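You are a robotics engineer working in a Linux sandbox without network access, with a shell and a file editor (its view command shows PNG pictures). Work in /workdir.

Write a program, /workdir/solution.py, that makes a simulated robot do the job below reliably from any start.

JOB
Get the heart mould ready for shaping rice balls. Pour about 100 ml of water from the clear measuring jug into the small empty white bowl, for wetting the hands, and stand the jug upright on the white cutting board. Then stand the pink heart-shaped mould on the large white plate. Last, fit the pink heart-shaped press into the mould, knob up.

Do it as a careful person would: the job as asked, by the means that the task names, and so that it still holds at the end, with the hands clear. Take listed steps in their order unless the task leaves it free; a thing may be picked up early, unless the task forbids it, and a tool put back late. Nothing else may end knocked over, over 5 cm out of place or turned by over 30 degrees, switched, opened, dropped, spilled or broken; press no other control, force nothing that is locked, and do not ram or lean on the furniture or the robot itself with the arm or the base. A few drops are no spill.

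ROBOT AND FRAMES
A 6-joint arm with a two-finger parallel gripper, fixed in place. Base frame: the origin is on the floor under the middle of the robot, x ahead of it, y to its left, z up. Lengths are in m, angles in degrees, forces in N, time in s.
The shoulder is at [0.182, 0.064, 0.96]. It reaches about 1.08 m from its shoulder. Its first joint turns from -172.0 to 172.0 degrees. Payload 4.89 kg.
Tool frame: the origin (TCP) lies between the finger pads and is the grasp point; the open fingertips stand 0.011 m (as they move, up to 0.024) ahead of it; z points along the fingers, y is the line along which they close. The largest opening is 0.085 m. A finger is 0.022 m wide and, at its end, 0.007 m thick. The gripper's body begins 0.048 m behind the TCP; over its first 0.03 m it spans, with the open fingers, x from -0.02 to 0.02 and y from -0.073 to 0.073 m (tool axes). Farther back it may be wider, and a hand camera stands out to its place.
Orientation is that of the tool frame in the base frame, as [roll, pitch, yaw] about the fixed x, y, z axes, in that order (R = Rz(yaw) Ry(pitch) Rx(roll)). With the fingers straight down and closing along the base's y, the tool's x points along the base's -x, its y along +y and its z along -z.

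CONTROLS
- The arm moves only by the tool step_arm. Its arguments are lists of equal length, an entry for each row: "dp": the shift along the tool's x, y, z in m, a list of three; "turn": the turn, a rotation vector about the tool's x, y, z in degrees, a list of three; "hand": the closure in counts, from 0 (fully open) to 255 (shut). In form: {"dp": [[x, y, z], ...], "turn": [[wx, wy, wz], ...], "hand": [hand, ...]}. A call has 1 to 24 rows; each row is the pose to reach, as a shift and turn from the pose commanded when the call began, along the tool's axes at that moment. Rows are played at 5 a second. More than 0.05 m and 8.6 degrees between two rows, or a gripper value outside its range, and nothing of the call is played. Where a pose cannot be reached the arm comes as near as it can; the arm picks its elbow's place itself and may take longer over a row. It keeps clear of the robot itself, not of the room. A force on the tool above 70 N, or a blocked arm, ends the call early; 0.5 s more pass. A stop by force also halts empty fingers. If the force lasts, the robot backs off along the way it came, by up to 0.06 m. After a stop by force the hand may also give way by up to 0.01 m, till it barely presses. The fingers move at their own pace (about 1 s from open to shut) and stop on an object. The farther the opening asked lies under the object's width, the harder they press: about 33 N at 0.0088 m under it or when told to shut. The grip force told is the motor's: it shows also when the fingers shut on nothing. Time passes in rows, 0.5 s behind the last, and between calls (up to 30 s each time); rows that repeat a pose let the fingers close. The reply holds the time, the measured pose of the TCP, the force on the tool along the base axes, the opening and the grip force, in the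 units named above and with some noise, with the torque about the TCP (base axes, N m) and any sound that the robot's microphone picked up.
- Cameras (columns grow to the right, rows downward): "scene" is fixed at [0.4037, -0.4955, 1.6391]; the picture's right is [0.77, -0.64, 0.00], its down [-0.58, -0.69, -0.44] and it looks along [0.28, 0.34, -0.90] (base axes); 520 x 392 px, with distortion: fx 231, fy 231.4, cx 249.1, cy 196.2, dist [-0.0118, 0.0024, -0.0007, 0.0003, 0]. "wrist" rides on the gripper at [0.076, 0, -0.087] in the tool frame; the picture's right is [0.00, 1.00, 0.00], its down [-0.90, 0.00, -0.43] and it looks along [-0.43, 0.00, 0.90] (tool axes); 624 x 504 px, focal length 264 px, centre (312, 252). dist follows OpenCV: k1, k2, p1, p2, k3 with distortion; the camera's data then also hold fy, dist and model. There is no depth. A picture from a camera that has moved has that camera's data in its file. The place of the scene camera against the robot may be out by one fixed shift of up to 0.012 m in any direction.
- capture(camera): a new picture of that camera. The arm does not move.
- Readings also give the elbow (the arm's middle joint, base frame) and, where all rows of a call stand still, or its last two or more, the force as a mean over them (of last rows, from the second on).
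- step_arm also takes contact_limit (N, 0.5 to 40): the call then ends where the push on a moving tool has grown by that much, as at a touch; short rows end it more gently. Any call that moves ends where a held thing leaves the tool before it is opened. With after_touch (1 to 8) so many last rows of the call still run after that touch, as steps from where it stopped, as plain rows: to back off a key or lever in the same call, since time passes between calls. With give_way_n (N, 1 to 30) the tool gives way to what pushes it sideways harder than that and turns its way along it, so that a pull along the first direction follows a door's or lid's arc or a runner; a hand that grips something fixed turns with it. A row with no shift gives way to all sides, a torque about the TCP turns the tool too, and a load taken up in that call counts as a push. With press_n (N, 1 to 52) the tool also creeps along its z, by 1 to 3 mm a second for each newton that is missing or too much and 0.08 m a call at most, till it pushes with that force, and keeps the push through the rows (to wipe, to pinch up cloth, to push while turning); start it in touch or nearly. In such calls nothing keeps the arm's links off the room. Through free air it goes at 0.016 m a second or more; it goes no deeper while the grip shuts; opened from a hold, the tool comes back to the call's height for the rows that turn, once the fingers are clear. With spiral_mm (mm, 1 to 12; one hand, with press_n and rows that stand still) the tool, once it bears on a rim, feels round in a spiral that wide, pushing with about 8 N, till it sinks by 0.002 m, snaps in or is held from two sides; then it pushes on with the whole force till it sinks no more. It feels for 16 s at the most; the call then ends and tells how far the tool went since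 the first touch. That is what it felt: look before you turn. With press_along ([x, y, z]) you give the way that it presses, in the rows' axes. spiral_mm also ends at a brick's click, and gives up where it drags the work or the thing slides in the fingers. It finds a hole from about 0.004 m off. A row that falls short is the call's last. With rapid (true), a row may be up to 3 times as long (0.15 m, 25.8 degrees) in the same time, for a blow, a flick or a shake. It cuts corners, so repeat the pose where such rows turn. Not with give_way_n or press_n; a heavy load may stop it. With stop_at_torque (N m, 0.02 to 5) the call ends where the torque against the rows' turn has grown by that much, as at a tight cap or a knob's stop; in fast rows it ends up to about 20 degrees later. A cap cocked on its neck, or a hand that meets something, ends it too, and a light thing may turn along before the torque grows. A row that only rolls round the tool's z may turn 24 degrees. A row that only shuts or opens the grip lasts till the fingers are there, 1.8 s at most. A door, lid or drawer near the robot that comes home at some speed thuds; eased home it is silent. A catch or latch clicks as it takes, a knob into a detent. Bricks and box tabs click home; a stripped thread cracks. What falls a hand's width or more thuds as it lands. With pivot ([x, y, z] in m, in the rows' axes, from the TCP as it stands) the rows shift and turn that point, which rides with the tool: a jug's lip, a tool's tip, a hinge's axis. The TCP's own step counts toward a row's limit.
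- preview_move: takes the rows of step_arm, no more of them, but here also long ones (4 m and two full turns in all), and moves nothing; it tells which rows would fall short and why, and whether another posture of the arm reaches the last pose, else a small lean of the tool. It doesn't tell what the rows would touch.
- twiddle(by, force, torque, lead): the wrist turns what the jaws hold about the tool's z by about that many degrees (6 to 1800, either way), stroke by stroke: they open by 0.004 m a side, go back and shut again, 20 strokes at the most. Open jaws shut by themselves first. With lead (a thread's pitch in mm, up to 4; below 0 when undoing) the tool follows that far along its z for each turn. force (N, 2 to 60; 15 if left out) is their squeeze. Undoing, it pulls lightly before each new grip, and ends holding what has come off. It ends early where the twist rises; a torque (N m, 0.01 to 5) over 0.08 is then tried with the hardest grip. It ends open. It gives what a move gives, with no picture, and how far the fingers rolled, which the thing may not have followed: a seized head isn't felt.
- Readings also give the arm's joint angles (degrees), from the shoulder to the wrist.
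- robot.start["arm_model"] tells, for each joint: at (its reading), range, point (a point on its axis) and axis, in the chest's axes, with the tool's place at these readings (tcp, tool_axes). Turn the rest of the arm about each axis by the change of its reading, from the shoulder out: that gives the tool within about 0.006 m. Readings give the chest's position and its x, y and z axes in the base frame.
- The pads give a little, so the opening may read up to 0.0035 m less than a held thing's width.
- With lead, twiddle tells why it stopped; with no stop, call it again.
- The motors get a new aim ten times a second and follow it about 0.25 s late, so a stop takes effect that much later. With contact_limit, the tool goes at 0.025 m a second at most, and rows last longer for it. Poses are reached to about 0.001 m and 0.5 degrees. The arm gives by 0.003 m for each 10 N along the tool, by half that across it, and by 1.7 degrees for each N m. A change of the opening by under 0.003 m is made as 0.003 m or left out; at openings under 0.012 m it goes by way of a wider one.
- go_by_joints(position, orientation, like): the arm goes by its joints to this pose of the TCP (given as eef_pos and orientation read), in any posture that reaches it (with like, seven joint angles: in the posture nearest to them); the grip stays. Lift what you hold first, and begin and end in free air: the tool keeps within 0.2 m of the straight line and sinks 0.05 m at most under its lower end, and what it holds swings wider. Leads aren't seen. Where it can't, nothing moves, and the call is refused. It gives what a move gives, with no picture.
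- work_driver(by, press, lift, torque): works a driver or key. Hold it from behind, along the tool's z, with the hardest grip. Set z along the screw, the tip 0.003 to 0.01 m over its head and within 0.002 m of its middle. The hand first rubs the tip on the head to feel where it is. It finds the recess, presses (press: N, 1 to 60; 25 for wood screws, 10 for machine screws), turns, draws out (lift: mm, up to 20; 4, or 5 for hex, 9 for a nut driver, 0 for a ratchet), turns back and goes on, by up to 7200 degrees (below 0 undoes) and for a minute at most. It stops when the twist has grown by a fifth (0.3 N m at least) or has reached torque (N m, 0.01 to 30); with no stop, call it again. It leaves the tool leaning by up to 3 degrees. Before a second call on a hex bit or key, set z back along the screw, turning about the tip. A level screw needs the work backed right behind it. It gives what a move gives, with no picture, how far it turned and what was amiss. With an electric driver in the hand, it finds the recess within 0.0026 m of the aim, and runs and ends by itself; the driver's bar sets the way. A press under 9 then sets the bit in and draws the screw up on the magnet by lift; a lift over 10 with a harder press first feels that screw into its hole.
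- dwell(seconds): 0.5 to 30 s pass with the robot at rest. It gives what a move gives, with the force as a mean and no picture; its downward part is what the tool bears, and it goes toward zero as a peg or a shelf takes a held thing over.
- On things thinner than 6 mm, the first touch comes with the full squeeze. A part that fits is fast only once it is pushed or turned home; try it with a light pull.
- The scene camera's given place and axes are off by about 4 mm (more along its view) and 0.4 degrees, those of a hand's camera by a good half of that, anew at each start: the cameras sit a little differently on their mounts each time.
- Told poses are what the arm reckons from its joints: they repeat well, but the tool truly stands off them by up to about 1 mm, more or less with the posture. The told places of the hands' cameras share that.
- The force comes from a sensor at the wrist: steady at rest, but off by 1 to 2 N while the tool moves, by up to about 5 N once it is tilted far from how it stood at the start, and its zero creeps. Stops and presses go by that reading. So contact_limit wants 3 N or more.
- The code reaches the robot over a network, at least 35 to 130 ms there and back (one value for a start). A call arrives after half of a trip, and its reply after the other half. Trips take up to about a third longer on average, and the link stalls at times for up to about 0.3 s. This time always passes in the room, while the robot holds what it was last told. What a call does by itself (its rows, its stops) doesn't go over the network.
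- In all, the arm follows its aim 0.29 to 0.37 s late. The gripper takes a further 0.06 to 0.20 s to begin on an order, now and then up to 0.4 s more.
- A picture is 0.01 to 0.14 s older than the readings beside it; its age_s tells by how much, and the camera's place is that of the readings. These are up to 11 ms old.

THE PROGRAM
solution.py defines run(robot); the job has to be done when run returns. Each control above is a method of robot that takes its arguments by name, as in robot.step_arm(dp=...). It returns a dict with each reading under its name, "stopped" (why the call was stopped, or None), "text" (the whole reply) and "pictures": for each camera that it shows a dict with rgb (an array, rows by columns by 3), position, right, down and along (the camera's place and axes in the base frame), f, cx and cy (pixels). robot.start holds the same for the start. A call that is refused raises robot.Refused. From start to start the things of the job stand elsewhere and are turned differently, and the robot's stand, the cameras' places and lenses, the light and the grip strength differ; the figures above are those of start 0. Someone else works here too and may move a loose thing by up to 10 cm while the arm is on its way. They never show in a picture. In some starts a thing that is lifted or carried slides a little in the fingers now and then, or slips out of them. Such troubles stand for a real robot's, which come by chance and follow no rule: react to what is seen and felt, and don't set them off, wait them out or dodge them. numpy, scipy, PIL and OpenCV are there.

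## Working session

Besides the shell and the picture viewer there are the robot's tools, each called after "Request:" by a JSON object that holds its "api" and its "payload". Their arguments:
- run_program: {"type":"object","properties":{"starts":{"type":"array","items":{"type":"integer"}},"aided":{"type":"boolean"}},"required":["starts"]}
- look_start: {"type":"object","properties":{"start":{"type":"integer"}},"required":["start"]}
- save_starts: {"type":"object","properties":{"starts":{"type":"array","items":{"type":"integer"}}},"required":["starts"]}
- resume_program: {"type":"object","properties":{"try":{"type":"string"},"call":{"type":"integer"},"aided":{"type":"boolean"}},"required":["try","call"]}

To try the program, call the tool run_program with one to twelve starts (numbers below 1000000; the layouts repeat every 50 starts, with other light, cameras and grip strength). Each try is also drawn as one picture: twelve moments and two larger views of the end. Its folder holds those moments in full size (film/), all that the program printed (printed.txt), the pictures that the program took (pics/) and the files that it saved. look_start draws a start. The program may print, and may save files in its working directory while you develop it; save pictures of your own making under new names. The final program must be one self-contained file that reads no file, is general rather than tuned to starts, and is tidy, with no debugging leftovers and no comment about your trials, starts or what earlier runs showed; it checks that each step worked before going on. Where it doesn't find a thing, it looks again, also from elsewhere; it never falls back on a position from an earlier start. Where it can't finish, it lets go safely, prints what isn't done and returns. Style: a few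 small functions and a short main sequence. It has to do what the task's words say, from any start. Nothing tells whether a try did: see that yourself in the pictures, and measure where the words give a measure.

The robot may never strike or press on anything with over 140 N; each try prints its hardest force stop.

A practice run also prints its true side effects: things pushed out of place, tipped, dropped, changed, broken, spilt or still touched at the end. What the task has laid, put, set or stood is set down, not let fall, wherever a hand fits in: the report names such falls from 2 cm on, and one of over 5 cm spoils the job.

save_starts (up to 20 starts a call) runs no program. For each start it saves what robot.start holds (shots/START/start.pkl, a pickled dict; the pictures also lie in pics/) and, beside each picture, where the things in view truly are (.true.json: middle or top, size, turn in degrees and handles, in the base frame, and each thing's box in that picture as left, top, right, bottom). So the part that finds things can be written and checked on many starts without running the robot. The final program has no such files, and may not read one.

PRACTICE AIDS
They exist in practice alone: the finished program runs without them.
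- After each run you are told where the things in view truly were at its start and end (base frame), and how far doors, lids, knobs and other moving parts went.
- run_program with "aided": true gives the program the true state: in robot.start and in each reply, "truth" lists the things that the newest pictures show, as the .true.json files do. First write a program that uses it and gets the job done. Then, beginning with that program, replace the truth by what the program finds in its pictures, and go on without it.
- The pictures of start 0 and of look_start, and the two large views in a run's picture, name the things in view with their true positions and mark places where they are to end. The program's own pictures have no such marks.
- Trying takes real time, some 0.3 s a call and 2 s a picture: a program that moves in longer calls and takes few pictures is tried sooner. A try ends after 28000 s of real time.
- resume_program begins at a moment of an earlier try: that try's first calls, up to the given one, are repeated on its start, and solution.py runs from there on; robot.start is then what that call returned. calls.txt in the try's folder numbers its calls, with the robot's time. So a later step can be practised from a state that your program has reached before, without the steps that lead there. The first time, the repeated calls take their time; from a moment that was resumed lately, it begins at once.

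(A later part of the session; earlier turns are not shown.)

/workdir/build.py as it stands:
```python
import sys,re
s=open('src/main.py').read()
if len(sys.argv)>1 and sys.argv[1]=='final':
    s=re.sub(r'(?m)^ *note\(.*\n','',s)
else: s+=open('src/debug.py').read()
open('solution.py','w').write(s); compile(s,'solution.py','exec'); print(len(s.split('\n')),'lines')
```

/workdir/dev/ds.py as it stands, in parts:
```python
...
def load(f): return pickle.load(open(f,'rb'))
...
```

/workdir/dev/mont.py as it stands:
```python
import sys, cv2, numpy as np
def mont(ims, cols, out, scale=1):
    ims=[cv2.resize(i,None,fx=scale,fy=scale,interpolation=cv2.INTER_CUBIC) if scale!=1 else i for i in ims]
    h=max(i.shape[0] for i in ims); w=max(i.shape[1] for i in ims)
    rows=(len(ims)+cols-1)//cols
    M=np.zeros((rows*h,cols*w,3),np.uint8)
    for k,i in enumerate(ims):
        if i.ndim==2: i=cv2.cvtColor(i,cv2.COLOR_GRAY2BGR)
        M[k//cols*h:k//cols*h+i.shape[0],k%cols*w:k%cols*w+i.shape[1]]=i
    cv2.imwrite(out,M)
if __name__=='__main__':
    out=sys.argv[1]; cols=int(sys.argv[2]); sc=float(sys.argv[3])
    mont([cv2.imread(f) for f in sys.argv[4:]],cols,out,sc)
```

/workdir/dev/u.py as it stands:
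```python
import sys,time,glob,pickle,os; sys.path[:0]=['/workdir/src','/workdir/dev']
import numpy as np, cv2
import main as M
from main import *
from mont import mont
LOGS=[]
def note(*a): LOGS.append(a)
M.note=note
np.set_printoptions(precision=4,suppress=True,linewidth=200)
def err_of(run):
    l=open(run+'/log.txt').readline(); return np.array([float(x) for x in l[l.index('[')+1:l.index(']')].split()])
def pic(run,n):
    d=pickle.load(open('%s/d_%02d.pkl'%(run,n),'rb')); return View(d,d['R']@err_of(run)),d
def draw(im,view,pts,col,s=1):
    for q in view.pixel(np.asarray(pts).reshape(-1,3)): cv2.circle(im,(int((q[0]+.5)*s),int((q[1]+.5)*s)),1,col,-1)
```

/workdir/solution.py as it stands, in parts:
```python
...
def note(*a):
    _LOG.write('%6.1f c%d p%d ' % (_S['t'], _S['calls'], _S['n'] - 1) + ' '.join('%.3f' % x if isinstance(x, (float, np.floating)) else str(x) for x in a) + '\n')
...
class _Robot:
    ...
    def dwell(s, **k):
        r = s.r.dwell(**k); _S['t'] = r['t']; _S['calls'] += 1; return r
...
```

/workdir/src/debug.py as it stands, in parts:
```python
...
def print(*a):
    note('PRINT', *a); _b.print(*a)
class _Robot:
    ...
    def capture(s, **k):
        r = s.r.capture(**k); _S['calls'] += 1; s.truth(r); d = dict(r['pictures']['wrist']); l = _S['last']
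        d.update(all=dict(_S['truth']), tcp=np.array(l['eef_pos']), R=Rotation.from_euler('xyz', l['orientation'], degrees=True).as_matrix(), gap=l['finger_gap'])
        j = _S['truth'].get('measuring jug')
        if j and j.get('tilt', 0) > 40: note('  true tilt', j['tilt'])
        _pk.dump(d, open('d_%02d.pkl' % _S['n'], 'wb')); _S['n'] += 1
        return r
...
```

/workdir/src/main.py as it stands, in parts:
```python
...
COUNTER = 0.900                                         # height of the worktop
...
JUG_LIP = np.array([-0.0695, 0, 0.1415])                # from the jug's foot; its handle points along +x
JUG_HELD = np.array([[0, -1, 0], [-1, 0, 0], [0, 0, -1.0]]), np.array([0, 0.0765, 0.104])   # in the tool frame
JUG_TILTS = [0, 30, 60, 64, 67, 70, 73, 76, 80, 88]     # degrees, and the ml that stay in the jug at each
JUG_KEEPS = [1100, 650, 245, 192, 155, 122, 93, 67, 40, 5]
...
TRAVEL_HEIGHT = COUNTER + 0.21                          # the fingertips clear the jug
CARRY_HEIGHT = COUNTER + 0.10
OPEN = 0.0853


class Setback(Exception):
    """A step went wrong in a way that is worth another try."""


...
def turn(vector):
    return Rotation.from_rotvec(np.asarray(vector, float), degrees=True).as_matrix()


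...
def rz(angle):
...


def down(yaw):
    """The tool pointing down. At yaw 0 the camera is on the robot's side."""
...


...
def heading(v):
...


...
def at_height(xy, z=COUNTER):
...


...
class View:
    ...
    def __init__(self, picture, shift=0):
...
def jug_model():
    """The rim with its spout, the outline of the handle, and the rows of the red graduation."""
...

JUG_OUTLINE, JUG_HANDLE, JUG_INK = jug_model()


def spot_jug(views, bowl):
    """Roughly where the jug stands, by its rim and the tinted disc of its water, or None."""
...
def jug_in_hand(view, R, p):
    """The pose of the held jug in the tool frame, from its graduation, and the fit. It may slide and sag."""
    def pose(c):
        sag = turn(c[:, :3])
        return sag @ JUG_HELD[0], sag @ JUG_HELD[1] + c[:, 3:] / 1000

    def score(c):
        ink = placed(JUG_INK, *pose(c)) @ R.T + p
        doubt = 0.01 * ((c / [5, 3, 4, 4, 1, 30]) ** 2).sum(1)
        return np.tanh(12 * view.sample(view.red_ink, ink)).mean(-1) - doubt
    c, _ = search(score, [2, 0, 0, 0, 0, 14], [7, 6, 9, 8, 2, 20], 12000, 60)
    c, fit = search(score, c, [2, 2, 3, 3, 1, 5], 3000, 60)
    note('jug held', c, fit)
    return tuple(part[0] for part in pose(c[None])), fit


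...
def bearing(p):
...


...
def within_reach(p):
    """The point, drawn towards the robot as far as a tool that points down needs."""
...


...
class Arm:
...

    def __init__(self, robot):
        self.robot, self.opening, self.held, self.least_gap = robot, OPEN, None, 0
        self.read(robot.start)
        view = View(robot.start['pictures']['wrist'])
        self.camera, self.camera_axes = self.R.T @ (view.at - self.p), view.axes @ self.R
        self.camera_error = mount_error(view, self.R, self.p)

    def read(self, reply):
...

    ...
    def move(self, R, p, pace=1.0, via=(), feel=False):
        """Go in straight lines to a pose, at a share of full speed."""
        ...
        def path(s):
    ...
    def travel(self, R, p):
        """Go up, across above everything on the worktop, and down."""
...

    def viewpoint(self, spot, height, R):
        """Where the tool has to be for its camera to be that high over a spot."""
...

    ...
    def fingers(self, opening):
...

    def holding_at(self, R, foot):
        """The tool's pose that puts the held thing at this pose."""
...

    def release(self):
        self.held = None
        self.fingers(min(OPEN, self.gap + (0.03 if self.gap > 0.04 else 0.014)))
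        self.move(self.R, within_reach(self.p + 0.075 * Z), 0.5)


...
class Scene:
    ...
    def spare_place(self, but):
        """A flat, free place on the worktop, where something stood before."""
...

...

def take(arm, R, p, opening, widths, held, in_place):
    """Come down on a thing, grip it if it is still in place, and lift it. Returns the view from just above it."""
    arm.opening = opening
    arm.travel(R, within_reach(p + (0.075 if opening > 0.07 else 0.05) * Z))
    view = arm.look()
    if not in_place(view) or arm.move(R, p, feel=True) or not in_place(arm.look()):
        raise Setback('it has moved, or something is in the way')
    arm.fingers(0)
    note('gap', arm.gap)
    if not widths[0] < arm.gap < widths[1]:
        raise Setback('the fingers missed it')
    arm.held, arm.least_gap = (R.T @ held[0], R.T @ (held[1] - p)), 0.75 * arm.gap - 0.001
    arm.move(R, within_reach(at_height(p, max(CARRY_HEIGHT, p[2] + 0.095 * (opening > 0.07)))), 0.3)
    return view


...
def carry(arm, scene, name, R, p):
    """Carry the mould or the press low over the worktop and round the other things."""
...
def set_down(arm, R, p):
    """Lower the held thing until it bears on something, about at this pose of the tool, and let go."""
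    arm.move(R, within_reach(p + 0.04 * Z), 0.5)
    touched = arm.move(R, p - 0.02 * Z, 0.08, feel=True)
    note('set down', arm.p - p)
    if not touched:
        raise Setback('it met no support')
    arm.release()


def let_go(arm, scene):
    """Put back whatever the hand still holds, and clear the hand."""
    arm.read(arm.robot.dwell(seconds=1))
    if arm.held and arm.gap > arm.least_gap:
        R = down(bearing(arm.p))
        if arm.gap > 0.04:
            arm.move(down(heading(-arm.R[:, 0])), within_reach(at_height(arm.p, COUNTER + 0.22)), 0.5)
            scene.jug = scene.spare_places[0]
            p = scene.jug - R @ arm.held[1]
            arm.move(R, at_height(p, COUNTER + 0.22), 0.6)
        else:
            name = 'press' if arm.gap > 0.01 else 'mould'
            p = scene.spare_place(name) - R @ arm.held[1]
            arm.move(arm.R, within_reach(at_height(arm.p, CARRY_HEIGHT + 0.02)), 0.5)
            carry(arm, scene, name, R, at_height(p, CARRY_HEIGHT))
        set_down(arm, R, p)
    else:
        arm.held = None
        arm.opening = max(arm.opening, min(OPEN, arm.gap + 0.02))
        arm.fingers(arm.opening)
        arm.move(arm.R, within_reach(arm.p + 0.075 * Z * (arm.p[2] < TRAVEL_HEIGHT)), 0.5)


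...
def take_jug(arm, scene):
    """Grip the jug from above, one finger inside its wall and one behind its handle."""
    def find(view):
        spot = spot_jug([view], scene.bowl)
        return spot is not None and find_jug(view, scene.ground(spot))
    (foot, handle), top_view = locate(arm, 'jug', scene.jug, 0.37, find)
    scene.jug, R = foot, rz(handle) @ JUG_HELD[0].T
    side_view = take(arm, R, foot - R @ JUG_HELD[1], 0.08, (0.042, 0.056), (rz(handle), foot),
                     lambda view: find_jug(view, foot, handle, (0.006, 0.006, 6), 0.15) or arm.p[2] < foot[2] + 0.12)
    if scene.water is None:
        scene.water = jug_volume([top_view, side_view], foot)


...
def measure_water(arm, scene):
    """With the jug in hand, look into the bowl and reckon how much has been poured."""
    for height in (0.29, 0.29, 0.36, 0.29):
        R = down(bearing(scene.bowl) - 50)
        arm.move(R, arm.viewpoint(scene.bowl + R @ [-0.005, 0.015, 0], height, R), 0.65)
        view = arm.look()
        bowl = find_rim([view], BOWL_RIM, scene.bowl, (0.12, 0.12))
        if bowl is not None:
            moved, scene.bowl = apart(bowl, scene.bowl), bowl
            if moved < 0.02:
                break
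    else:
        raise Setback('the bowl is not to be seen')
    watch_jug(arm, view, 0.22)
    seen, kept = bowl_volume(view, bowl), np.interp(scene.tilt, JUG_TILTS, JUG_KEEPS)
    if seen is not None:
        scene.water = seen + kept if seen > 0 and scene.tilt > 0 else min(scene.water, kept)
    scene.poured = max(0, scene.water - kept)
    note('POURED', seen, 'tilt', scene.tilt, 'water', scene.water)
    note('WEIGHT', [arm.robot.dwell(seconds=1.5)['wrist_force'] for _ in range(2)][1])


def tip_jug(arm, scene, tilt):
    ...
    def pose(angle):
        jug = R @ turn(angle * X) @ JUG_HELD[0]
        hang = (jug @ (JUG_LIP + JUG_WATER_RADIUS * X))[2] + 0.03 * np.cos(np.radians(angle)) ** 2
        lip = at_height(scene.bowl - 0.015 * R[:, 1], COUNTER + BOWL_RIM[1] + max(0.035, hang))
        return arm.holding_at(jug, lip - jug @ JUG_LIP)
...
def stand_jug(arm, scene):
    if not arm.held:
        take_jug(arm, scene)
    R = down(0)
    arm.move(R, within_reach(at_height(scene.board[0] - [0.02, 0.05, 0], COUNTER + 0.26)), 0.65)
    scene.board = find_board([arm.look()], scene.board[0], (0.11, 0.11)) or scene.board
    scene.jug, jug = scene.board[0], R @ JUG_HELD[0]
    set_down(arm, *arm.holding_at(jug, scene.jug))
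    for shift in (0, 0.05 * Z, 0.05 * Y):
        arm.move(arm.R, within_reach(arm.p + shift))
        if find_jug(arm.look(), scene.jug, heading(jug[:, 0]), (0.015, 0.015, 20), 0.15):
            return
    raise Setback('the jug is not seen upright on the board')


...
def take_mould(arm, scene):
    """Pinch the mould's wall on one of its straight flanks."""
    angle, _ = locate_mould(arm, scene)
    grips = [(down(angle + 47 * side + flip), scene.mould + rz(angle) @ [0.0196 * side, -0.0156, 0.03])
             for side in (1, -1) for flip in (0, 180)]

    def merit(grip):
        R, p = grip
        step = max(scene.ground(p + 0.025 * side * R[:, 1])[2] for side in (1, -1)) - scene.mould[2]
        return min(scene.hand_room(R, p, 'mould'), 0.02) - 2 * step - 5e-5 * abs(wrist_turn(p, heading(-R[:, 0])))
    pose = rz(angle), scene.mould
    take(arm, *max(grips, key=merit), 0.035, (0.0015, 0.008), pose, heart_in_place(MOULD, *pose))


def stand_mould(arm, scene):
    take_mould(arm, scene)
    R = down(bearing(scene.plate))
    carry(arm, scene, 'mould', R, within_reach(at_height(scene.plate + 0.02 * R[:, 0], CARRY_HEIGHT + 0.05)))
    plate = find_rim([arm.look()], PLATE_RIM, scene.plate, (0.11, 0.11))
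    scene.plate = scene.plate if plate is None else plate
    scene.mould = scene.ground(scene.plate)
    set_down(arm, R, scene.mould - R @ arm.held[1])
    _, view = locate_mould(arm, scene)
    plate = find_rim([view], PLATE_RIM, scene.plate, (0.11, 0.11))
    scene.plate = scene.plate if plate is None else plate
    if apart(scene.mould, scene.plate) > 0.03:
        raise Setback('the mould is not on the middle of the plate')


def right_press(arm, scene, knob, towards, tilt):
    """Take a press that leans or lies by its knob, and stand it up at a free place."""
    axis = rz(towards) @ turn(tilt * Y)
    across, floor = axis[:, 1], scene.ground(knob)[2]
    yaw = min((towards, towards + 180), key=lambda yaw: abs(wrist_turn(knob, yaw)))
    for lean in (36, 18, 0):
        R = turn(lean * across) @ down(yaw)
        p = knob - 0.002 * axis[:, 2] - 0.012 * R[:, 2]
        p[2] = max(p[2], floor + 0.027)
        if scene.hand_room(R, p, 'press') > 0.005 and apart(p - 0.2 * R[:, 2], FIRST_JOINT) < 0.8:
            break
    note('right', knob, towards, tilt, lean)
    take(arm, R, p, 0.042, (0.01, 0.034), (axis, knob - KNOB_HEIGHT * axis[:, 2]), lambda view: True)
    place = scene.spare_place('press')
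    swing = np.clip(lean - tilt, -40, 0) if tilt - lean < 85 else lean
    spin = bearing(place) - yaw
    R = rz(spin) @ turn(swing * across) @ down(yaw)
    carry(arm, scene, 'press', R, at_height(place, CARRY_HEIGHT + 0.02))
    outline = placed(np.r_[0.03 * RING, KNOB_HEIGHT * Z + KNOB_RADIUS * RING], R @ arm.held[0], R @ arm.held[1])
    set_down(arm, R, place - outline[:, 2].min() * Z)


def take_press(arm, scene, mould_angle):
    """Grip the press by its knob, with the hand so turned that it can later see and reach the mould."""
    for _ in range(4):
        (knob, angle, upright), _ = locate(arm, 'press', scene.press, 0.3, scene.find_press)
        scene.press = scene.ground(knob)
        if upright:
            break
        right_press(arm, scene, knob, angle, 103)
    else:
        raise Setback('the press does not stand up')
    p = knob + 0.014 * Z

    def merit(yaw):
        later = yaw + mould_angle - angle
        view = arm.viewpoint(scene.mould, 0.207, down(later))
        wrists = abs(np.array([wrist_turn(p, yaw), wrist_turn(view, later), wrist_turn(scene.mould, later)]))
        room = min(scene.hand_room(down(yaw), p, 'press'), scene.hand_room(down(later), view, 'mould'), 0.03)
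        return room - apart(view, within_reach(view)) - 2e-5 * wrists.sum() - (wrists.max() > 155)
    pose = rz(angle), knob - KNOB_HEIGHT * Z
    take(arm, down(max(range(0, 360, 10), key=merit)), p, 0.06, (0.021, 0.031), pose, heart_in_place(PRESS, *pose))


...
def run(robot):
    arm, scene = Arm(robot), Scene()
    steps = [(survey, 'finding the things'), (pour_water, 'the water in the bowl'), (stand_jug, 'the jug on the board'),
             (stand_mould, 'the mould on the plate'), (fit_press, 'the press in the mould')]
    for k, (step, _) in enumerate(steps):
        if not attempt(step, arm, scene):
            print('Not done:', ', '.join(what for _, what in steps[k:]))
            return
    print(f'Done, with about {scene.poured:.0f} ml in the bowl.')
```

```bash
cd /workdir && sed -n '9,62p' runs/017_start5/log.txt | cut -c1-170; for s in 2 3 7 8 10 11 14 18 26 55 57; do echo "== $s"; grep -h -E "POURED|WEIGHT" runs/017_start$s/log.txt | awk '{$1=$2=$3=""; printf "%s |", $0}' | sed 's/POURED//g; s/WEIGHT//g; s/  */ /g'; echo; done
```

```text
   7.3 c6 p2 rim 0.107 [0.7663 0.5486] 0.464
   7.3 c6 p2 clutter [array([0.6719, 0.3594, 0.92  ]), array([0.8387, 0.3609, 0.92  ])]
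   7.3 c6 p2 STEP pour_water
  16.4 c8 p3 spot [ 0.413  -0.2377] 0.591
  16.4 c8 p3 jug [   0.4119   -0.2378 -104.0325] 0.514
  20.4 c11 p4 jug [   0.4117   -0.2379 -104.2102] 0.297
  24.3 c13 p5 jug [   0.4114   -0.2397 -105.9413] 0.162
  26.6 c14 p5 gap 0.051
  29.0 c15 p5 level [ 0.4129 -0.2377  0.0297  0.0501] 0.420
  31.8 c17 p6 rim 0.059 [ 0.3952 -0.0251] 0.963
  31.8 c17 p6 jug held [ 0.4124  1.556   3.3649  4.7682  0.3477 10.9918] 0.322
  31.8 c17 p6 bowl water [ 0.3937 -0.0248  0.007 ] 0.111
  31.8 c17 p6 POURED 0.000 tilt 0 water 186.006
  36.3 c19 p6 WEIGHT [-0.5, -1.0, -3.1]
  41.9 c22 p6   true tilt 57
  41.9 c22 p7 jug held [ 0.3385  1.9155  5.69    8.2319  0.5292 13.0636] 0.612
  45.9 c24 p7   true tilt 71
  45.9 c24 p8 jug held [ 0.4193  1.9519  5.5704  8.1318  0.6537 13.0043] 0.724
  47.4 c26 p8   true tilt 71
  47.4 c26 p9 jug held [ 0.4202  1.9754  5.5335  8.0341  0.7925 13.3073] 0.723
  55.4 c30 p10 rim 0.059 [ 0.3953 -0.0251] 0.963
  55.4 c30 p10 jug held [-0.4621  1.8949  2.9511  4.8679  0.2272 13.1915] 0.241
  55.4 c30 p10 bowl water [ 0.3949 -0.025   0.0242] 0.606
  55.4 c30 p10 POURED 66.438 tilt 68.727 water 202.444
  59.9 c32 p10 WEIGHT [-0.3, -0.4, -2.3]
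  65.7 c35 p10   true tilt 61
  65.7 c35 p11 jug held [ 0.3115  1.9409  5.6876  8.3227  0.5185 13.4494] 0.654
  69.6 c37 p11   true tilt 74
  69.6 c37 p12 jug held [-0.1698  1.9357  5.3088  8.044   0.4166 12.9024] 0.686
  71.2 c39 p12   true tilt 74
  71.2 c39 p13 jug held [-0.1415  1.9471  5.2274  7.9046  0.5305 12.945 ] 0.686
  76.5 c41 p13   stopped stopped in row 17: the held thing left the tool; t [0.2681, -0.1253, 1.1105] [-0.4, 0.1, -0.2] 0.013
  76.5 c41 p13   ! heard: thud
  76.5 c41 p13 PRINT pour_water: what was held slipped
  81.0 c44 p13 STEP pour_water
  83.1 c46 p13   true tilt 86
  83.1 c46 p14 spot [ 0.5172 -0.483 ] 0.238
  83.1 c46 p14 jug [   0.5142   -0.4631 -102.9036] 0.288
  86.0 c48 p14   true tilt 86
  86.0 c48 p15 spot [ 0.3912 -0.3909] 0.198
  90.7 c50 p15   true tilt 86
  90.7 c50 p16 spot [0.7401 0.3232] 0.194
  94.0 c52 p16   true tilt 86
  94.0 c52 p17 spot [0.7433 0.3101] 0.173
  97.3 c54 p17   true tilt 86
  97.3 c54 p18 spot [ 0.5947 -0.3382] 0.179
 102.1 c56 p18   true tilt 86
 102.1 c56 p19 spot [0.4181 0.1869] 0.274
 102.1 c56 p19 jug [   0.4295    0.2053 -117.6508] 0.196
 105.7 c58 p19   true tilt 86
 105.7 c58 p20 spot [0.4186 0.1734] 0.280
 105.7 c58 p20 jug [  0.4174   0.1663 103.1718] 0.206
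 109.4 c60 p20   true tilt 86
 109.4 c60 p21 spot [ 0.8635 -0.2865] 0.192
== 2
 0.000 tilt 0 water 218.881 | [0.1, -0.1, -3.7] | 34.070 tilt 65.875 water 202.952 | [-0.3, 0.2, -3.8] | 103.035 tilt 71.867 water 206.986 | [-0.1, 0.2, -3.4] |
== 3
 0.000 tilt 0 water 179.933 | [0.0, -0.4, -4.5] | 49.912 tilt 69.279 water 179.845 | [0.9, 0.0, -3.0] | 106.641 tilt 74.402 water 187.486 | [0.0, 0.1, -2.7] |
== 7
 0.000 tilt 0 water 253.282 | [-0.3, -0.7, -4.0] | 24.671 tilt 63.148 water 227.954 | [-0.1, -0.5, -3.6] | 99.954 tilt 69.368 water 228.908 | [-0.2, -0.2, -2.6] |
== 8
 0.000 tilt 0 water 171.040 | [0.1, -0.7, -2.9] | 44.855 tilt 70.099 water 165.895 | [0.2, 0.1, -3.2] | 101.460 tilt 76.016 water 168.354 | [-0.5, -0.3, -2.9] |
== 10
 0.000 tilt 0 water 196.139 | [-0.3, -0.1, -3.4] | 42.835 tilt 67.806 water 188.974 | [-0.7, -0.1, -3.4] | 89.236 tilt 73.349 water 179.210 | [-0.6, -0.6, -3.0] | 111.899 tilt 74.476 water 192.109 | [-0.2, 0.2, -1.8] |
== 11
 0.000 tilt 0 water 216.430 | [-0.2, -0.3, -3.6] | 48.031 tilt 66.073 water 214.461 | [-0.2, -0.2, -3.1] | 88.208 tilt 70.676 water 203.669 | [-0.1, 0.0, -2.9] | 115.932 tilt 71.793 water 220.601 | [-0.1, 0.0, -2.6] |
== 14
 0.000 tilt 0 water 194.833 | [-0.2, 0.1, -3.8] | 49.038 tilt 67.924 water 193.871 | [-0.8, 0.4, -3.3] | 99.310 tilt 72.806 water 194.182 | [-0.6, -0.1, -2.9] |
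== 18
 0.000 tilt 0 water 207.929 | [0.1, -1.2, -3.0] | 33.707 tilt 66.763 water 191.636 | [0.0, -0.3, -2.5] | 105.036 tilt 73.042 water 197.672 | [-0.2, -0.8, -2.0] |
== 26
 None tilt 0 water 198.103 | [0.9, -0.6, -2.9] | 22.771 tilt 67.627 water 170.873 | [-0.1, -0.2, -2.9] | 101.642 tilt 75.438 water 173.516 | [-0.2, 0.4, -2.8] |
== 55
 0.000 tilt 0 water 207.663 | [-0.1, -0.2, -3.6] | 47.894 tilt 66.784 water 205.558 | [-0.5, -0.2, -3.8] | 95.814 tilt 71.597 water 202.372 | [-0.7, -0.3, -2.6] |
== 57
 0.000 tilt 0 water 221.782 | [0.4, -0.7, -4.4] | 29.499 tilt 65.639 water 201.281 | [0.4, -0.4, -3.9] | 106.318 tilt 72.040 water 208.599 | [0.3, -0.9, -3.2] |
```

View /workdir/runs/017_start5/film.png

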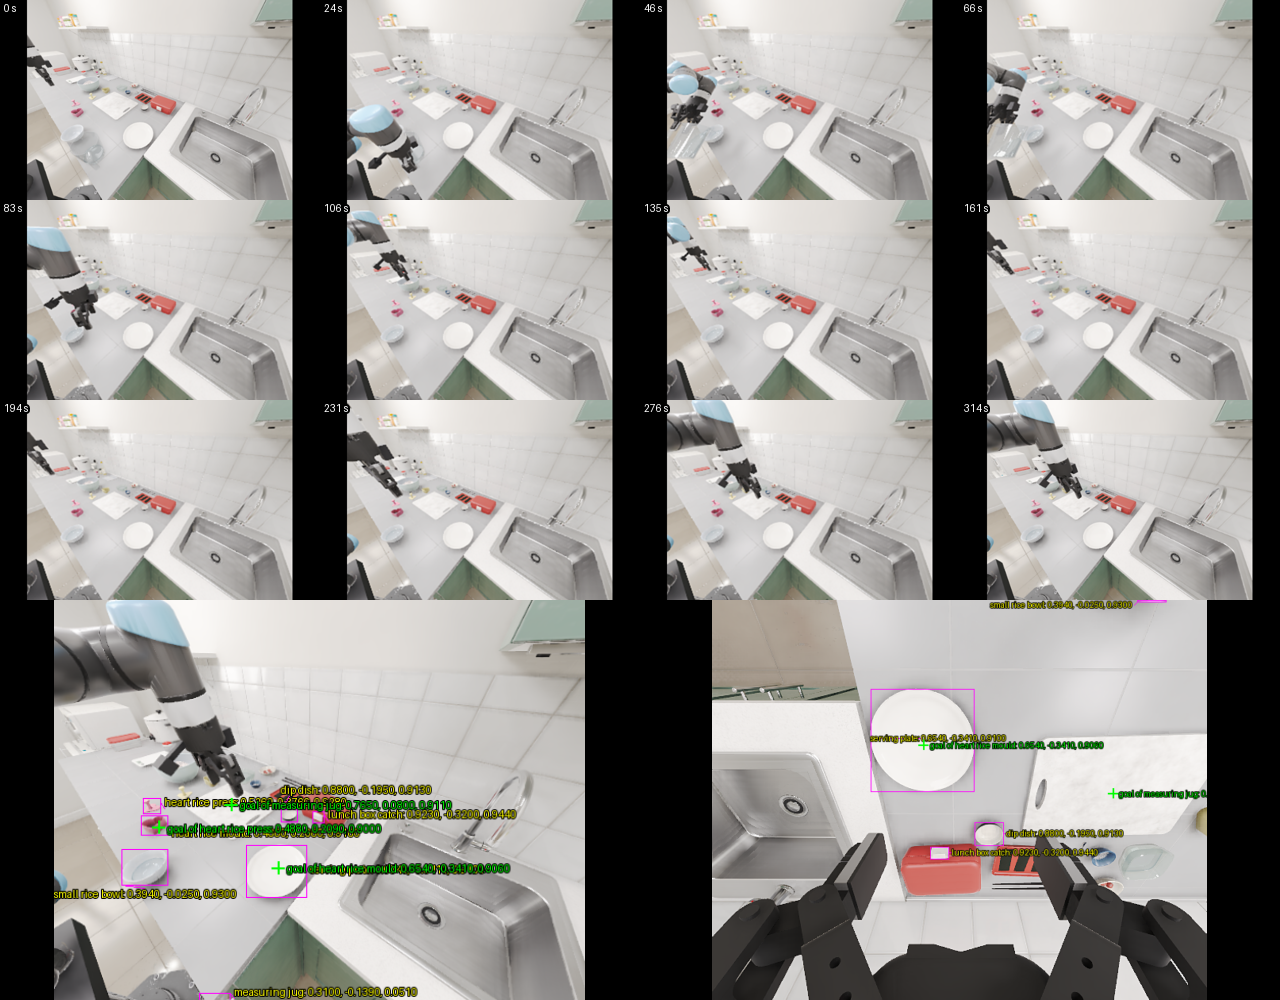

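```bash
cd /workdir && cat > dev/slides.py <<'E'
import sys; sys.path.insert(0,'/workdir/dev')
from u import *
for r in sorted(sum((glob.glob('runs/%s_*'%a) for a in sys.argv[1:]),[])):
    out='';last=None
    for l in open(r+'/log.txt'):
        if ' gap 0.05' in l or ' gap 0.04' in l: out+=' G@%s'%l.split()[0]; last=None
        if 'jug held' in l:
            n=int(l.split()[2][1:]); d=pickle.load(open('%s/d_%02d.pkl'%(r,n),'rb')); t=d['all']['measuring jug']
            h=1000*d['R'].T@(np.array(t['handles'][0])-d['tcp']); c=1000*d['R'].T@(np.array(t['centre'])-d['tcp'])
            e=np.array([float(x) for x in l[l.index('[')+1:l.index(']')].split()])
            s=turn(e[:3]); he=1000*(s@JUG_HELD[0]@[0.093,0,0.1]+s@JUG_HELD[1])+e[3:]; ce=1000*(s@JUG_HELD[0]@[0,0,0.1]+s@JUG_HELD[1])+e[3:]
            k=np.array([h[0],c[2]])
            if last is None or abs(k-last).max()>1.6: out+=' | %s%s hx%.1f cx%.1f z%.0f g%.1f (spin %.1f)'%(l.split()[0],'T' if d['R'][2,2]>-.9 else '',h[0],c[0],c[2]-31.5,1000*d['gap'],e[2]); last=k
        if 'set down' in l and out and 'END' not in out[-12:]: out+=' END@%s'%l.split()[0]
        if 'stand_mould' in l: break
    print(r[5:],out)
E
python dev/slides.py 016 017; python - <<'E'
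import sys; sys.path.insert(0,'/workdir/dev')
from u import *
ims=[cv2.resize(pic('runs/017_start5',n)[1]['rgb'][170:420,170:450,::-1],None,fx=2.3,fy=2.3,interpolation=cv2.INTER_CUBIC) for n in (5,6,13)]
mont(ims,3,'/tmp/o.png')
E
```

```text
016_start0  G@30.1 | 37.8 hx-1.0 cx-0.0 z-0 g50.8 (spin 0.5) END@106.3
016_start14  G@31.0 | 42.6 hx2.1 cx0.6 z1 g51.2 (spin 1.1) | 62.5 hx5.0 cx1.1 z6 g49.2 (spin 0.2) | 68.6T hx8.5 cx2.2 z10 g48.4 (spin 0.6) END@90.4
016_start4  G@29.7 | 35.1 hx-0.1 cx-0.6 z0 g51.3 (spin 0.5) END@85.2
016_start9  G@29.2 G@49.6 | 54.7 hx-1.2 cx-0.8 z1 g51.2 (spin 0.6) | 93.0 hx-2.3 cx-0.6 z9 g49.3 (spin 0.1) END@101.3
017_start10  G@34.2 | 45.9 hx1.3 cx0.2 z9 g48.8 (spin 1.4) | 80.2T hx4.2 cx0.9 z14 g48.8 (spin 3.3) END@131.3
017_start11  G@27.9 | 34.2 hx-0.6 cx-0.2 z0 g51.6 (spin 0.5) | 44.4T hx0.1 cx-0.1 z8 g49.1 (spin 0.7) | 82.4 hx2.0 cx-0.5 z14 g48.8 (spin 1.9) | 92.9T hx6.9 cx1.0 z17 g48.4 (spin 4.4) | 96.9T hx13.8 cx2.5 z18 g47.2 (spin 5.2) END@119.5
017_start14  G@31.7 | 43.2 hx-1.3 cx-0.3 z0 g51.2 (spin 0.3) | 57.1T hx-1.8 cx-0.0 z7 g49.2 (spin 0.1) | 76.8T hx-2.6 cx-0.2 z11 g48.8 (spin -0.6) END@103.4
017_start18  G@30.2 | 37.0 hx10.4 cx2.3 z12 g48.0 (spin 2.9) | 85.3 hx15.2 cx3.1 z17 g47.2 (spin 1.6) END@98.7
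017_start2  G@28.5 | 34.4 hx0.3 cx-1.0 z-2 g50.9 (spin 0.6) END@98.1
017_start26  G@29.6 | 38.7 hx-0.4 cx0.2 z1 g51.2 (spin 0.1) END@98.4
017_start3  G@30.2 | 37.8 hx2.2 cx0.7 z1 g51.2 (spin 0.9) | 84.3 hx7.5 cx2.5 z2 g50.5 (spin 3.8) END@97.5
017_start5  G@26.6 | 31.8 hx10.2 cx2.5 z12 g48.1 (spin 3.4) | 41.9T hx15.0 cx3.1 z14 g47.6 (spin 5.7)
017_start55  G@26.7 G@45.4 G@64.9 | 70.0 hx0.8 cx-0.2 z0 g51.2 (spin 0.4) | 80.3T hx1.6 cx1.1 z3 g50.0 (spin 1.1) | 93.9 hx2.4 cx0.6 z8 g49.2 (spin 1.3) | 104.0T hx10.3 cx2.8 z13 g48.0 (spin 5.2) END@130.8
017_start57  G@31.8 | 43.1 hx-1.6 cx-0.4 z-1 g51.2 (spin 0.0) | 53.1T hx-1.1 cx0.3 z6 g49.6 (spin 0.2) | 76.8T hx-3.8 cx-0.5 z10 g48.8 (spin -0.9) END@104.9
017_start7  G@32.2 | 43.2 hx-1.3 cx-0.2 z0 g50.8 (spin 0.2) | 57.4T hx-1.1 cx0.7 z4 g50.0 (spin 0.6) | 67.4 hx-5.4 cx-0.7 z12 g48.7 (spin -1.6) END@106.2
017_start8  G@28.3 | 33.8 hx1.7 cx0.3 z-1 g51.6 (spin 0.7) END@93.8
```

View /tmp/o.png

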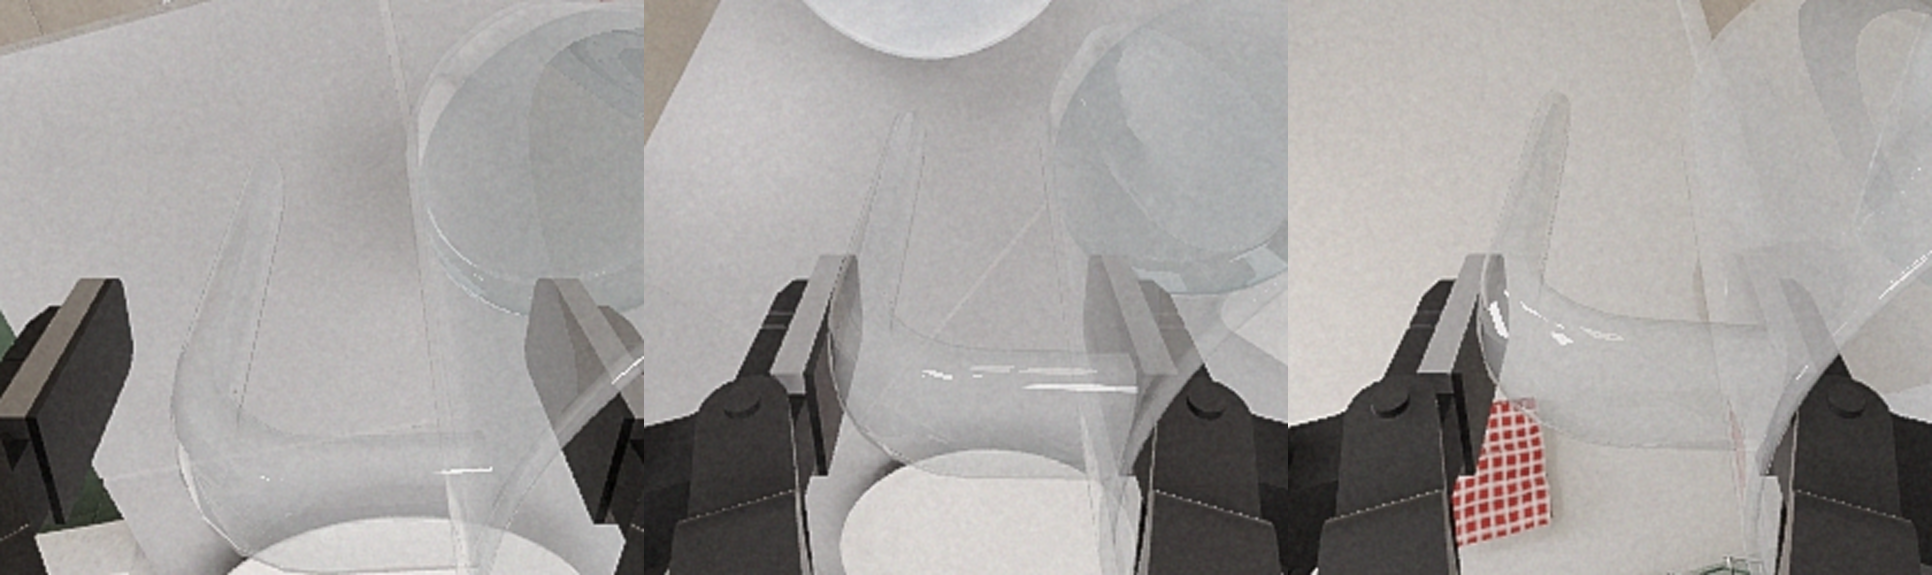

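```bash
cd /workdir && cp src/main.py src/main_handlegrip.py && python - <<'E'
s=open('src/main.py').read()
def rep(a,b):
    global s
    assert s.count(a)==1,(s.count(a),a); s=s.replace(a,b)
rep("""JUG_HELD = np.array([[0, -1, 0], [-1, 0, 0], [0, 0, -1.0]]), np.array([0, 0.0765, 0.104])   # in the tool frame
""","")
rep("""JUG_OUTLINE, JUG_HANDLE, JUG_INK = jug_model()
""","""JUG_OUTLINE, JUG_HANDLE, JUG_INK = jug_model()
JUG_GRIP = down(60) @ turn(3.8 * X), rz(-30) @ [0.0555, 0, 0.108]    # the tool on the wall beside the handle
JUG_HELD = JUG_GRIP[0].T, -JUG_GRIP[0].T @ JUG_GRIP[1]                # the jug in the tool frame
""")
rep("""        doubt = 0.01 * ((c / [5, 3, 4, 4, 1, 30]) ** 2).sum(1)""","""        doubt = 0.01 * ((c / [3, 5, 4, 4, 1, 30]) ** 2).sum(1)""")
rep("[2, 0, 0, 0, 0, 14], [7, 6, 9, 8, 2, 20]","[0, 0, 0, 0, 0, 14], [6, 12, 9, 9, 2, 20]")
rep("""    def __init__(self, robot):
        self.robot, self.opening, self.held, self.least_gap = robot, OPEN, None, 0
""","""    def __init__(self, robot):
        self.robot, self.opening = robot, OPEN
        self.thing, self.held, self.least_gap = None, None, 0
""")
rep("""        self.fingers(min(OPEN, self.gap + (0.03 if self.gap > 0.04 else 0.014)))
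""","""        self.fingers(self.gap + 0.014)
""")
rep('''def take(arm, R, p, opening, widths, held, in_place):
    """Come down on a thing, grip it if it is still in place, and lift it. Returns the view from just above it."""
    arm.opening = opening
    arm.travel(R, within_reach(p + (0.075 if opening > 0.07 else 0.05) * Z))
''','''def take(arm, thing, R, p, held, in_place):
    """Come down on a thing, grip it if it is still in place, and lift it. Returns the view from just above it."""
    arm.opening, widths, above, lifted = GRIPS[thing]
    arm.travel(R, within_reach(p + above * Z))
''')
rep("""    arm.held, arm.least_gap = (R.T @ held[0], R.T @ (held[1] - p)), 0.75 * arm.gap - 0.001
    arm.move(R, within_reach(at_height(p, max(CARRY_HEIGHT, p[2] + 0.095 * (opening > 0.07)))), 0.3)
""","""    arm.thing, arm.held, arm.least_gap = thing, (R.T @ held[0], R.T @ (held[1] - p)), 0.75 * arm.gap - 0.001
    arm.move(R, within_reach(at_height(p, lifted)), 0.3)
""")
rep("""OPEN = 0.0853
""","""OPEN = 0.0853
GRIPS = {   # opening, range of the gap when gripped, height of the approach, height to lift to
    'jug': (0.035, (0.001, 0.009), 0.075, TRAVEL_HEIGHT),
    'mould': (0.035, (0.0015, 0.008), 0.05, CARRY_HEIGHT),
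    'press': (0.05, (0.019, 0.032), 0.05, CARRY_HEIGHT)}
""")
rep("""        if arm.gap > 0.04:
            arm.move(down(heading(-arm.R[:, 0])), within_reach(at_height(arm.p, COUNTER + 0.22)), 0.5)
            scene.jug = scene.spare_places[0]
            p = scene.jug - R @ arm.held[1]
            arm.move(R, at_height(p, COUNTER + 0.22), 0.6)
        else:
            name = 'press' if arm.gap > 0.01 else 'mould'
            p = scene.spare_place(name) - R @ arm.held[1]
            arm.move(arm.R, within_reach(at_height(arm.p, CARRY_HEIGHT + 0.02)), 0.5)
            carry(arm, scene, name, R, at_height(p, CARRY_HEIGHT))
""","""        if arm.thing == 'jug':
            scene.jug = scene.spare_places[0]
            R, p = arm.holding_at(rz(bearing(scene.jug) - 140), scene.jug)
            arm.move(R, within_reach(at_height(arm.p, p[2] + 0.1)), 0.5)
            arm.move(R, p + 0.1 * Z, 0.6)
        else:
            p = scene.spare_place(arm.thing) - R @ arm.held[1]
            arm.move(arm.R, within_reach(at_height(arm.p, CARRY_HEIGHT + 0.02)), 0.5)
            carry(arm, scene, arm.thing, R, at_height(p, CARRY_HEIGHT))
""")
rep('''    """Grip the jug from above, one finger inside its wall and one behind its handle."""''','''    """Pinch the jug's wall from above, beside the handle."""''')
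rep("""    scene.jug, R = foot, rz(handle) @ JUG_HELD[0].T
    side_view = take(arm, R, foot - R @ JUG_HELD[1], 0.08, (0.042, 0.056), (rz(handle), foot),
""","""    scene.jug = foot
    side_view = take(arm, 'jug', rz(handle) @ JUG_GRIP[0], foot + rz(handle) @ JUG_GRIP[1], (rz(handle), foot),
""")
rep("""        R = down(bearing(scene.bowl) - 50)
        arm.move(R, arm.viewpoint(scene.bowl + R @ [-0.005, 0.015, 0], height, R), 0.65)""","""        R = down(bearing(scene.bowl) - 80)
        arm.move(R, arm.viewpoint(scene.bowl + R @ [-0.008, 0.02, 0], height, R), 0.65)""")
rep("""    R = down(bearing(scene.bowl) - 50)

    def pose(angle):
        jug = R @ turn(angle * X) @ JUG_HELD[0]
""","""    upright = rz(bearing(scene.bowl) - 140)

    def pose(angle):
        jug = upright @ turn(-angle * Y)
""")
rep("scene.bowl - 0.015 * R[:, 1], COUNTER","scene.bowl + 0.015 * upright[:, 0], COUNTER")
rep("scene.jug, jug = scene.board[0], R @ JUG_HELD[0]","scene.jug, jug = scene.board[0], rz(-60)")
rep("take(arm, *max(grips, key=merit), 0.035, (0.0015, 0.008), pose,","take(arm, 'mould', *max(grips, key=merit), pose,")
rep("take(arm, R, p, 0.042, (0.01, 0.034), (axis,","take(arm, 'press', R, p, (axis,")
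rep("take(arm, down(max(range(0, 360, 10), key=merit)), p, 0.06, (0.021, 0.031), pose,","take(arm, 'press', down(max(range(0, 360, 10), key=merit)), p, pose,")
rep("""    note('WEIGHT', [arm.robot.dwell(seconds=1.5)['wrist_force'] for _ in range(2)][1])
""","")
open('src/main.py','w').write(s)
E
python -c "
import sys; sys.path.insert(0,'src')
from main import *
print(JUG_GRIP[0].round(3), JUG_HELD[1].round(4)); print(rz(30)@JUG_GRIP[0])"
# stop after the jug for this test
python build.py && sed -i "s/for k, (step, _) in enumerate(steps):/for k, (step, _) in enumerate(steps[:3]):/; s/for _ in range(8):\n        try/XX/" solution.py
```

```text
[[-0.5   -0.864  0.057]
 [-0.866  0.499 -0.033]
 [ 0.    -0.066 -0.998]] [0.     0.0625 0.1041]
[[-2.70118672e-16 -9.97801468e-01  6.62739004e-02]
 [-1.00000000e+00  2.83302186e-16 -2.04726559e-17]
 [ 0.00000000e+00 -6.62739004e-02 -9.97801468e-01]]
973 lines
```

```bash
cd /workdir && sed -i 's/down(60) @ turn(3.8 \* X)/down(60) @ turn(-3.8 * X)/' src/main.py && python build.py && sed -i "s/for k, (step, _) in enumerate(steps):/for k, (step, _) in enumerate(steps[:3]):/" solution.py
```

```text
973 lines
```

Request:
{"api": "run_program", "payload": {"starts": [5,11,18,55], "aided": true}}

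```text
start 5: the program ran to its end; ended at 103 s after 58 calls; force stops 0; side effects: none; picture: runs/018_start5/film.png
truly, at the start (base frame, m): measuring jug middle [0.408, -0.252, 0.972], turned -104.0 degrees; small rice bowl middle [0.394, -0.025, 0.93], turned 20.0 degrees; board top [0.765, 0.08, 0.911], turned -88.0 degrees; heart rice mould middle [0.488, 0.208, 0.918], turned -25.0 degrees; serving plate top [0.654, -0.341, 0.906], turned 54.0 degrees; heart rice press middle [0.526, 0.376, 0.928], turned -81.0 degrees; heart mould top [0.488, 0.209, 0.9], turned -25.0 degrees; triangle rice press middle [0.687, 0.36, 0.928], turned -90.0 degrees
truly, at the end (base frame, m): measuring jug middle [0.776, 0.067, 0.983], turned -60.0 degrees; small rice bowl middle [0.394, -0.025, 0.93], turned 20.0 degrees; board top [0.765, 0.08, 0.911], turned -89.0 degrees; heart rice mould middle [0.488, 0.208, 0.918], turned -25.0 degrees; serving plate top [0.654, -0.341, 0.906], turned 54.0 degrees; heart rice press middle [0.526, 0.376, 0.928], turned -81.0 degrees; heart mould top [0.488, 0.209, 0.9], turned -25.0 degrees; white board middle [0.765, 0.08, 0.905], turned -89.0 degrees; salt dish middle [0.965, 0.125, 0.915], turned -90.0 degrees; nori strip middle [1.002, -0.035, 0.905], its own corners [[0.955, -0.018, 0.904], [0.954, -0.051, 0.904], [1.049, -0.052, 0.904], [1.05, -0.019, 0.904]], 100% lying open; dip dish middle [0.88, -0.195, 0.913], turned -90.0 degrees; teaspoon middle [0.995, 0.065, 0.907], turned -8.0 degrees; nori strip middle [1.0, -0.085, 0.905], its own corners [[0.954, -0.064, 0.904], [0.951, -0.097, 0.904], [1.046, -0.106, 0.904], [1.049, -0.073, 0.904]], 100% lying open; nori tray middle [1.0, -0.085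, 0.906], turned -93.0 degrees; nori strip middle [0.998, -0.135, 0.905], its own corners [[0.95, -0.119, 0.904], [0.95, -0.151, 0.904], [1.045, -0.151, 0.904], [1.045, -0.119, 0.904]], 100% lying open; glass water dish middle [0.975, 0.235, 0.924], turned -84.0 degrees
truly, parts that move: right unit drawer slides from 0 (shut) to 475 (open) mm: 0 at the start, 0 to 0 on the way, 0 at the end
Done, with about 106 ml in the bowl.

start 11: the program ran to its end; ended at 87 s after 47 calls; force stops 0; side effects: none; picture: runs/018_start11/film.png
truly, at the start (base frame, m): measuring jug middle [0.446, -0.312, 0.972], turned -105.0 degrees; small rice bowl middle [0.5, 0.058, 0.93], turned -125.0 degrees; board top [0.815, 0.13, 0.911], turned -88.0 degrees; heart rice mould middle [0.436, 0.32, 0.918], turned 75.0 degrees; serving plate top [0.777, -0.198, 0.906], turned 2.0 degrees; heart rice press middle [0.564, 0.409, 0.928], turned -136.0 degrees; heart mould top [0.435, 0.32, 0.9], turned 75.0 degrees
truly, at the end (base frame, m): measuring jug middle [0.822, 0.117, 0.983], turned -60.0 degrees; small rice bowl middle [0.5, 0.058, 0.93], turned -125.0 degrees; board top [0.815, 0.13, 0.911], turned -88.0 degrees; heart rice mould middle [0.436, 0.32, 0.918], turned 75.0 degrees; serving plate top [0.777, -0.198, 0.906], turned 2.0 degrees; heart rice press middle [0.564, 0.409, 0.928], turned -136.0 degrees; heart mould top [0.435, 0.32, 0.9], turned 75.0 degrees; white board middle [0.815, 0.13, 0.905], turned -88.0 degrees; salt dish middle [1.015, 0.175, 0.915], turned -90.0 degrees; dip dish middle [0.93, -0.145, 0.913], turned -90.0 degrees; nori strip middle [1.052, 0.015, 0.905], its own corners [[1.005, 0.032, 0.904], [1.004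, -0.001, 0.904], [1.099, -0.002, 0.904], [1.1, 0.031, 0.904]], 100% lying open; teaspoon middle [1.045, 0.115, 0.907], turned -8.0 degrees; nori strip middle [1.05, -0.035, 0.905], its own corners [[1.004, -0.014, 0.904], [1.001, -0.047, 0.904], [1.096, -0.056, 0.904], [1.099, -0.023, 0.904]], 100% lying open; nori tray middle [1.05, -0.035, 0.906], turned -93.0 degrees; serving plate middle [0.777, -0.198, 0.91], turned 2.0 degrees; nori strip middle [1.048, -0.085, 0.905], its own corners [[1.0, -0.069, 0.904], [1.0, -0.101, 0.904], [1.095, -0.101, 0.904], [1.095, -0.069, 0.904]], 100% lying open
truly, parts that move: right unit drawer slides from 0 (shut) to 475 (open) mm: 0 at the start, 0 to 0 on the way, 0 at the end
Done, with about 103 ml in the bowl.

start 18: the program ran to its end; ended at 109 s after 58 calls; force stops 0; side effects: none; picture: runs/018_start18/film.png
truly, at the start (base frame, m): measuring jug middle [0.506, -0.269, 0.972], turned 138.0 degrees; small rice bowl middle [0.508, -0.04, 0.93], turned -170.0 degrees; board top [0.815, 0.08, 0.911], turned -89.0 degrees; heart rice mould middle [0.509, 0.111, 0.918], turned 81.0 degrees; serving plate top [0.823, -0.355, 0.906], turned 91.0 degrees; heart rice press middle [0.594, 0.474, 0.928], turned -151.0 degrees; heart mould top [0.508, 0.111, 0.9], turned 81.0 degrees; white board middle [0.815, 0.08, 0.905], turned -89.0 degrees
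truly, at the end (base frame, m): measuring jug middle [0.824, 0.068, 0.983], turned -60.0 degrees; small rice bowl middle [0.508, -0.04, 0.93], turned -170.0 degrees; board top [0.815, 0.08, 0.911], turned -89.0 degrees; heart rice mould middle [0.509, 0.111, 0.918], turned 81.0 degrees; serving plate top [0.823, -0.355, 0.906], turned 91.0 degrees; heart rice press middle [0.594, 0.474, 0.928], turned -151.0 degrees; heart mould top [0.508, 0.111, 0.9], turned 81.0 degrees; white board middle [0.815, 0.08, 0.905], turned -89.0 degrees; salt dish middle [1.015, 0.125, 0.915], turned -90.0 degrees; dip dish middle [0.93, -0.195, 0.913], turned -90.0 degrees; nori strip middle [1.052, -0.035, 0.905], its own corners [[1.005, -0.018, 0.904], [1.004, -0.051, 0.904], [1.099, -0.053, 0.904], [1.1, -0.02, 0.904]], 100% lying open; teaspoon middle [1.045, 0.065, 0.907], turned -8.0 degrees; nori strip middle [1.05, -0.085, 0.905], its own corners [[1.004, -0.065, 0.904], [1.001, -0.097, 0.904], [1.096, -0.106, 0.904], [1.099, -0.073, 0.904]], 100% lying open; nori tray middle [1.05, -0.085, 0.906], turned -93.0 degrees; nori strip middle [1.048, -0.135, 0.905], its own corners [[1.0, -0.119, 0.904], [1.0, -0.152, 0.904], [1.095, -0.152, 0.904], [1.095, -0.119, 0.904]], 100% lying open; glass water dish middle [1.025, 0.235, 0.924], turned -84.0 degrees
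truly, parts that move: right unit drawer slides from 0 (shut) to 475 (open) mm: 0 at the start, 0 to 0 on the way, 0 at the end
Done, with about 106 ml in the bowl.

start 55: the program ran to its end; ended at 84 s after 47 calls; force stops 0; side effects: none; picture: runs/018_start55/film.png
truly, at the start (base frame, m): measuring jug middle [0.408, -0.252, 0.972], turned -104.0 degrees; small rice bowl middle [0.394, -0.025, 0.93], turned 20.0 degrees; board top [0.765, 0.08, 0.911], turned -88.0 degrees; heart rice mould middle [0.488, 0.208, 0.918], turned -25.0 degrees; serving plate top [0.654, -0.341, 0.906], turned 54.0 degrees; heart rice press middle [0.526, 0.376, 0.928], turned -81.0 degrees; heart mould top [0.488, 0.209, 0.9], turned -25.0 degrees; triangle rice press middle [0.687, 0.36, 0.928], turned -90.0 degrees
truly, at the end (base frame, m): measuring jug middle [0.774, 0.066, 0.983], turned -61.0 degrees; small rice bowl middle [0.394, -0.025, 0.93], turned 20.0 degrees; board top [0.765, 0.08, 0.911], turned -89.0 degrees; heart rice mould middle [0.488, 0.208, 0.918], turned -25.0 degrees; serving plate top [0.654, -0.341, 0.906], turned 54.0 degrees; heart rice press middle [0.526, 0.376, 0.928], turned -81.0 degrees; heart mould top [0.488, 0.209, 0.9], turned -25.0 degrees; white board middle [0.765, 0.08, 0.905], turned -89.0 degrees; salt dish middle [0.965, 0.125, 0.915], turned -90.0 degrees; dip dish middle [0.88, -0.195, 0.913], turned -90.0 degrees; nori strip middle [1.002, -0.035, 0.905], its own corners [[0.955, -0.018, 0.904], [0.954, -0.051, 0.904], [1.049, -0.052, 0.904], [1.05, -0.019, 0.904]], 100% lying open; teaspoon middle [0.995, 0.065, 0.907], turned -8.0 degrees; nori strip middle [1.0, -0.085, 0.905],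 its own corners [[0.954, -0.064, 0.904], [0.951, -0.097, 0.904], [1.046, -0.106, 0.904], [1.049, -0.073, 0.904]], 100% lying open; nori tray middle [1.0, -0.085, 0.906], turned -93.0 degrees; nori strip middle [0.998, -0.135, 0.905], its own corners [[0.95, -0.119, 0.904], [0.95, -0.151, 0.904], [1.045, -0.151, 0.904], [1.045, -0.119, 0.904]], 100% lying open; glass water dish middle [0.975, 0.235, 0.924], turned -84.0 degrees
truly, parts that move: right unit drawer slides from 0 (shut) to 475 (open) mm: 0 at the start, 0 to 0 on the way, 0 at the end
Done, with about 101 ml in the bowl.
```

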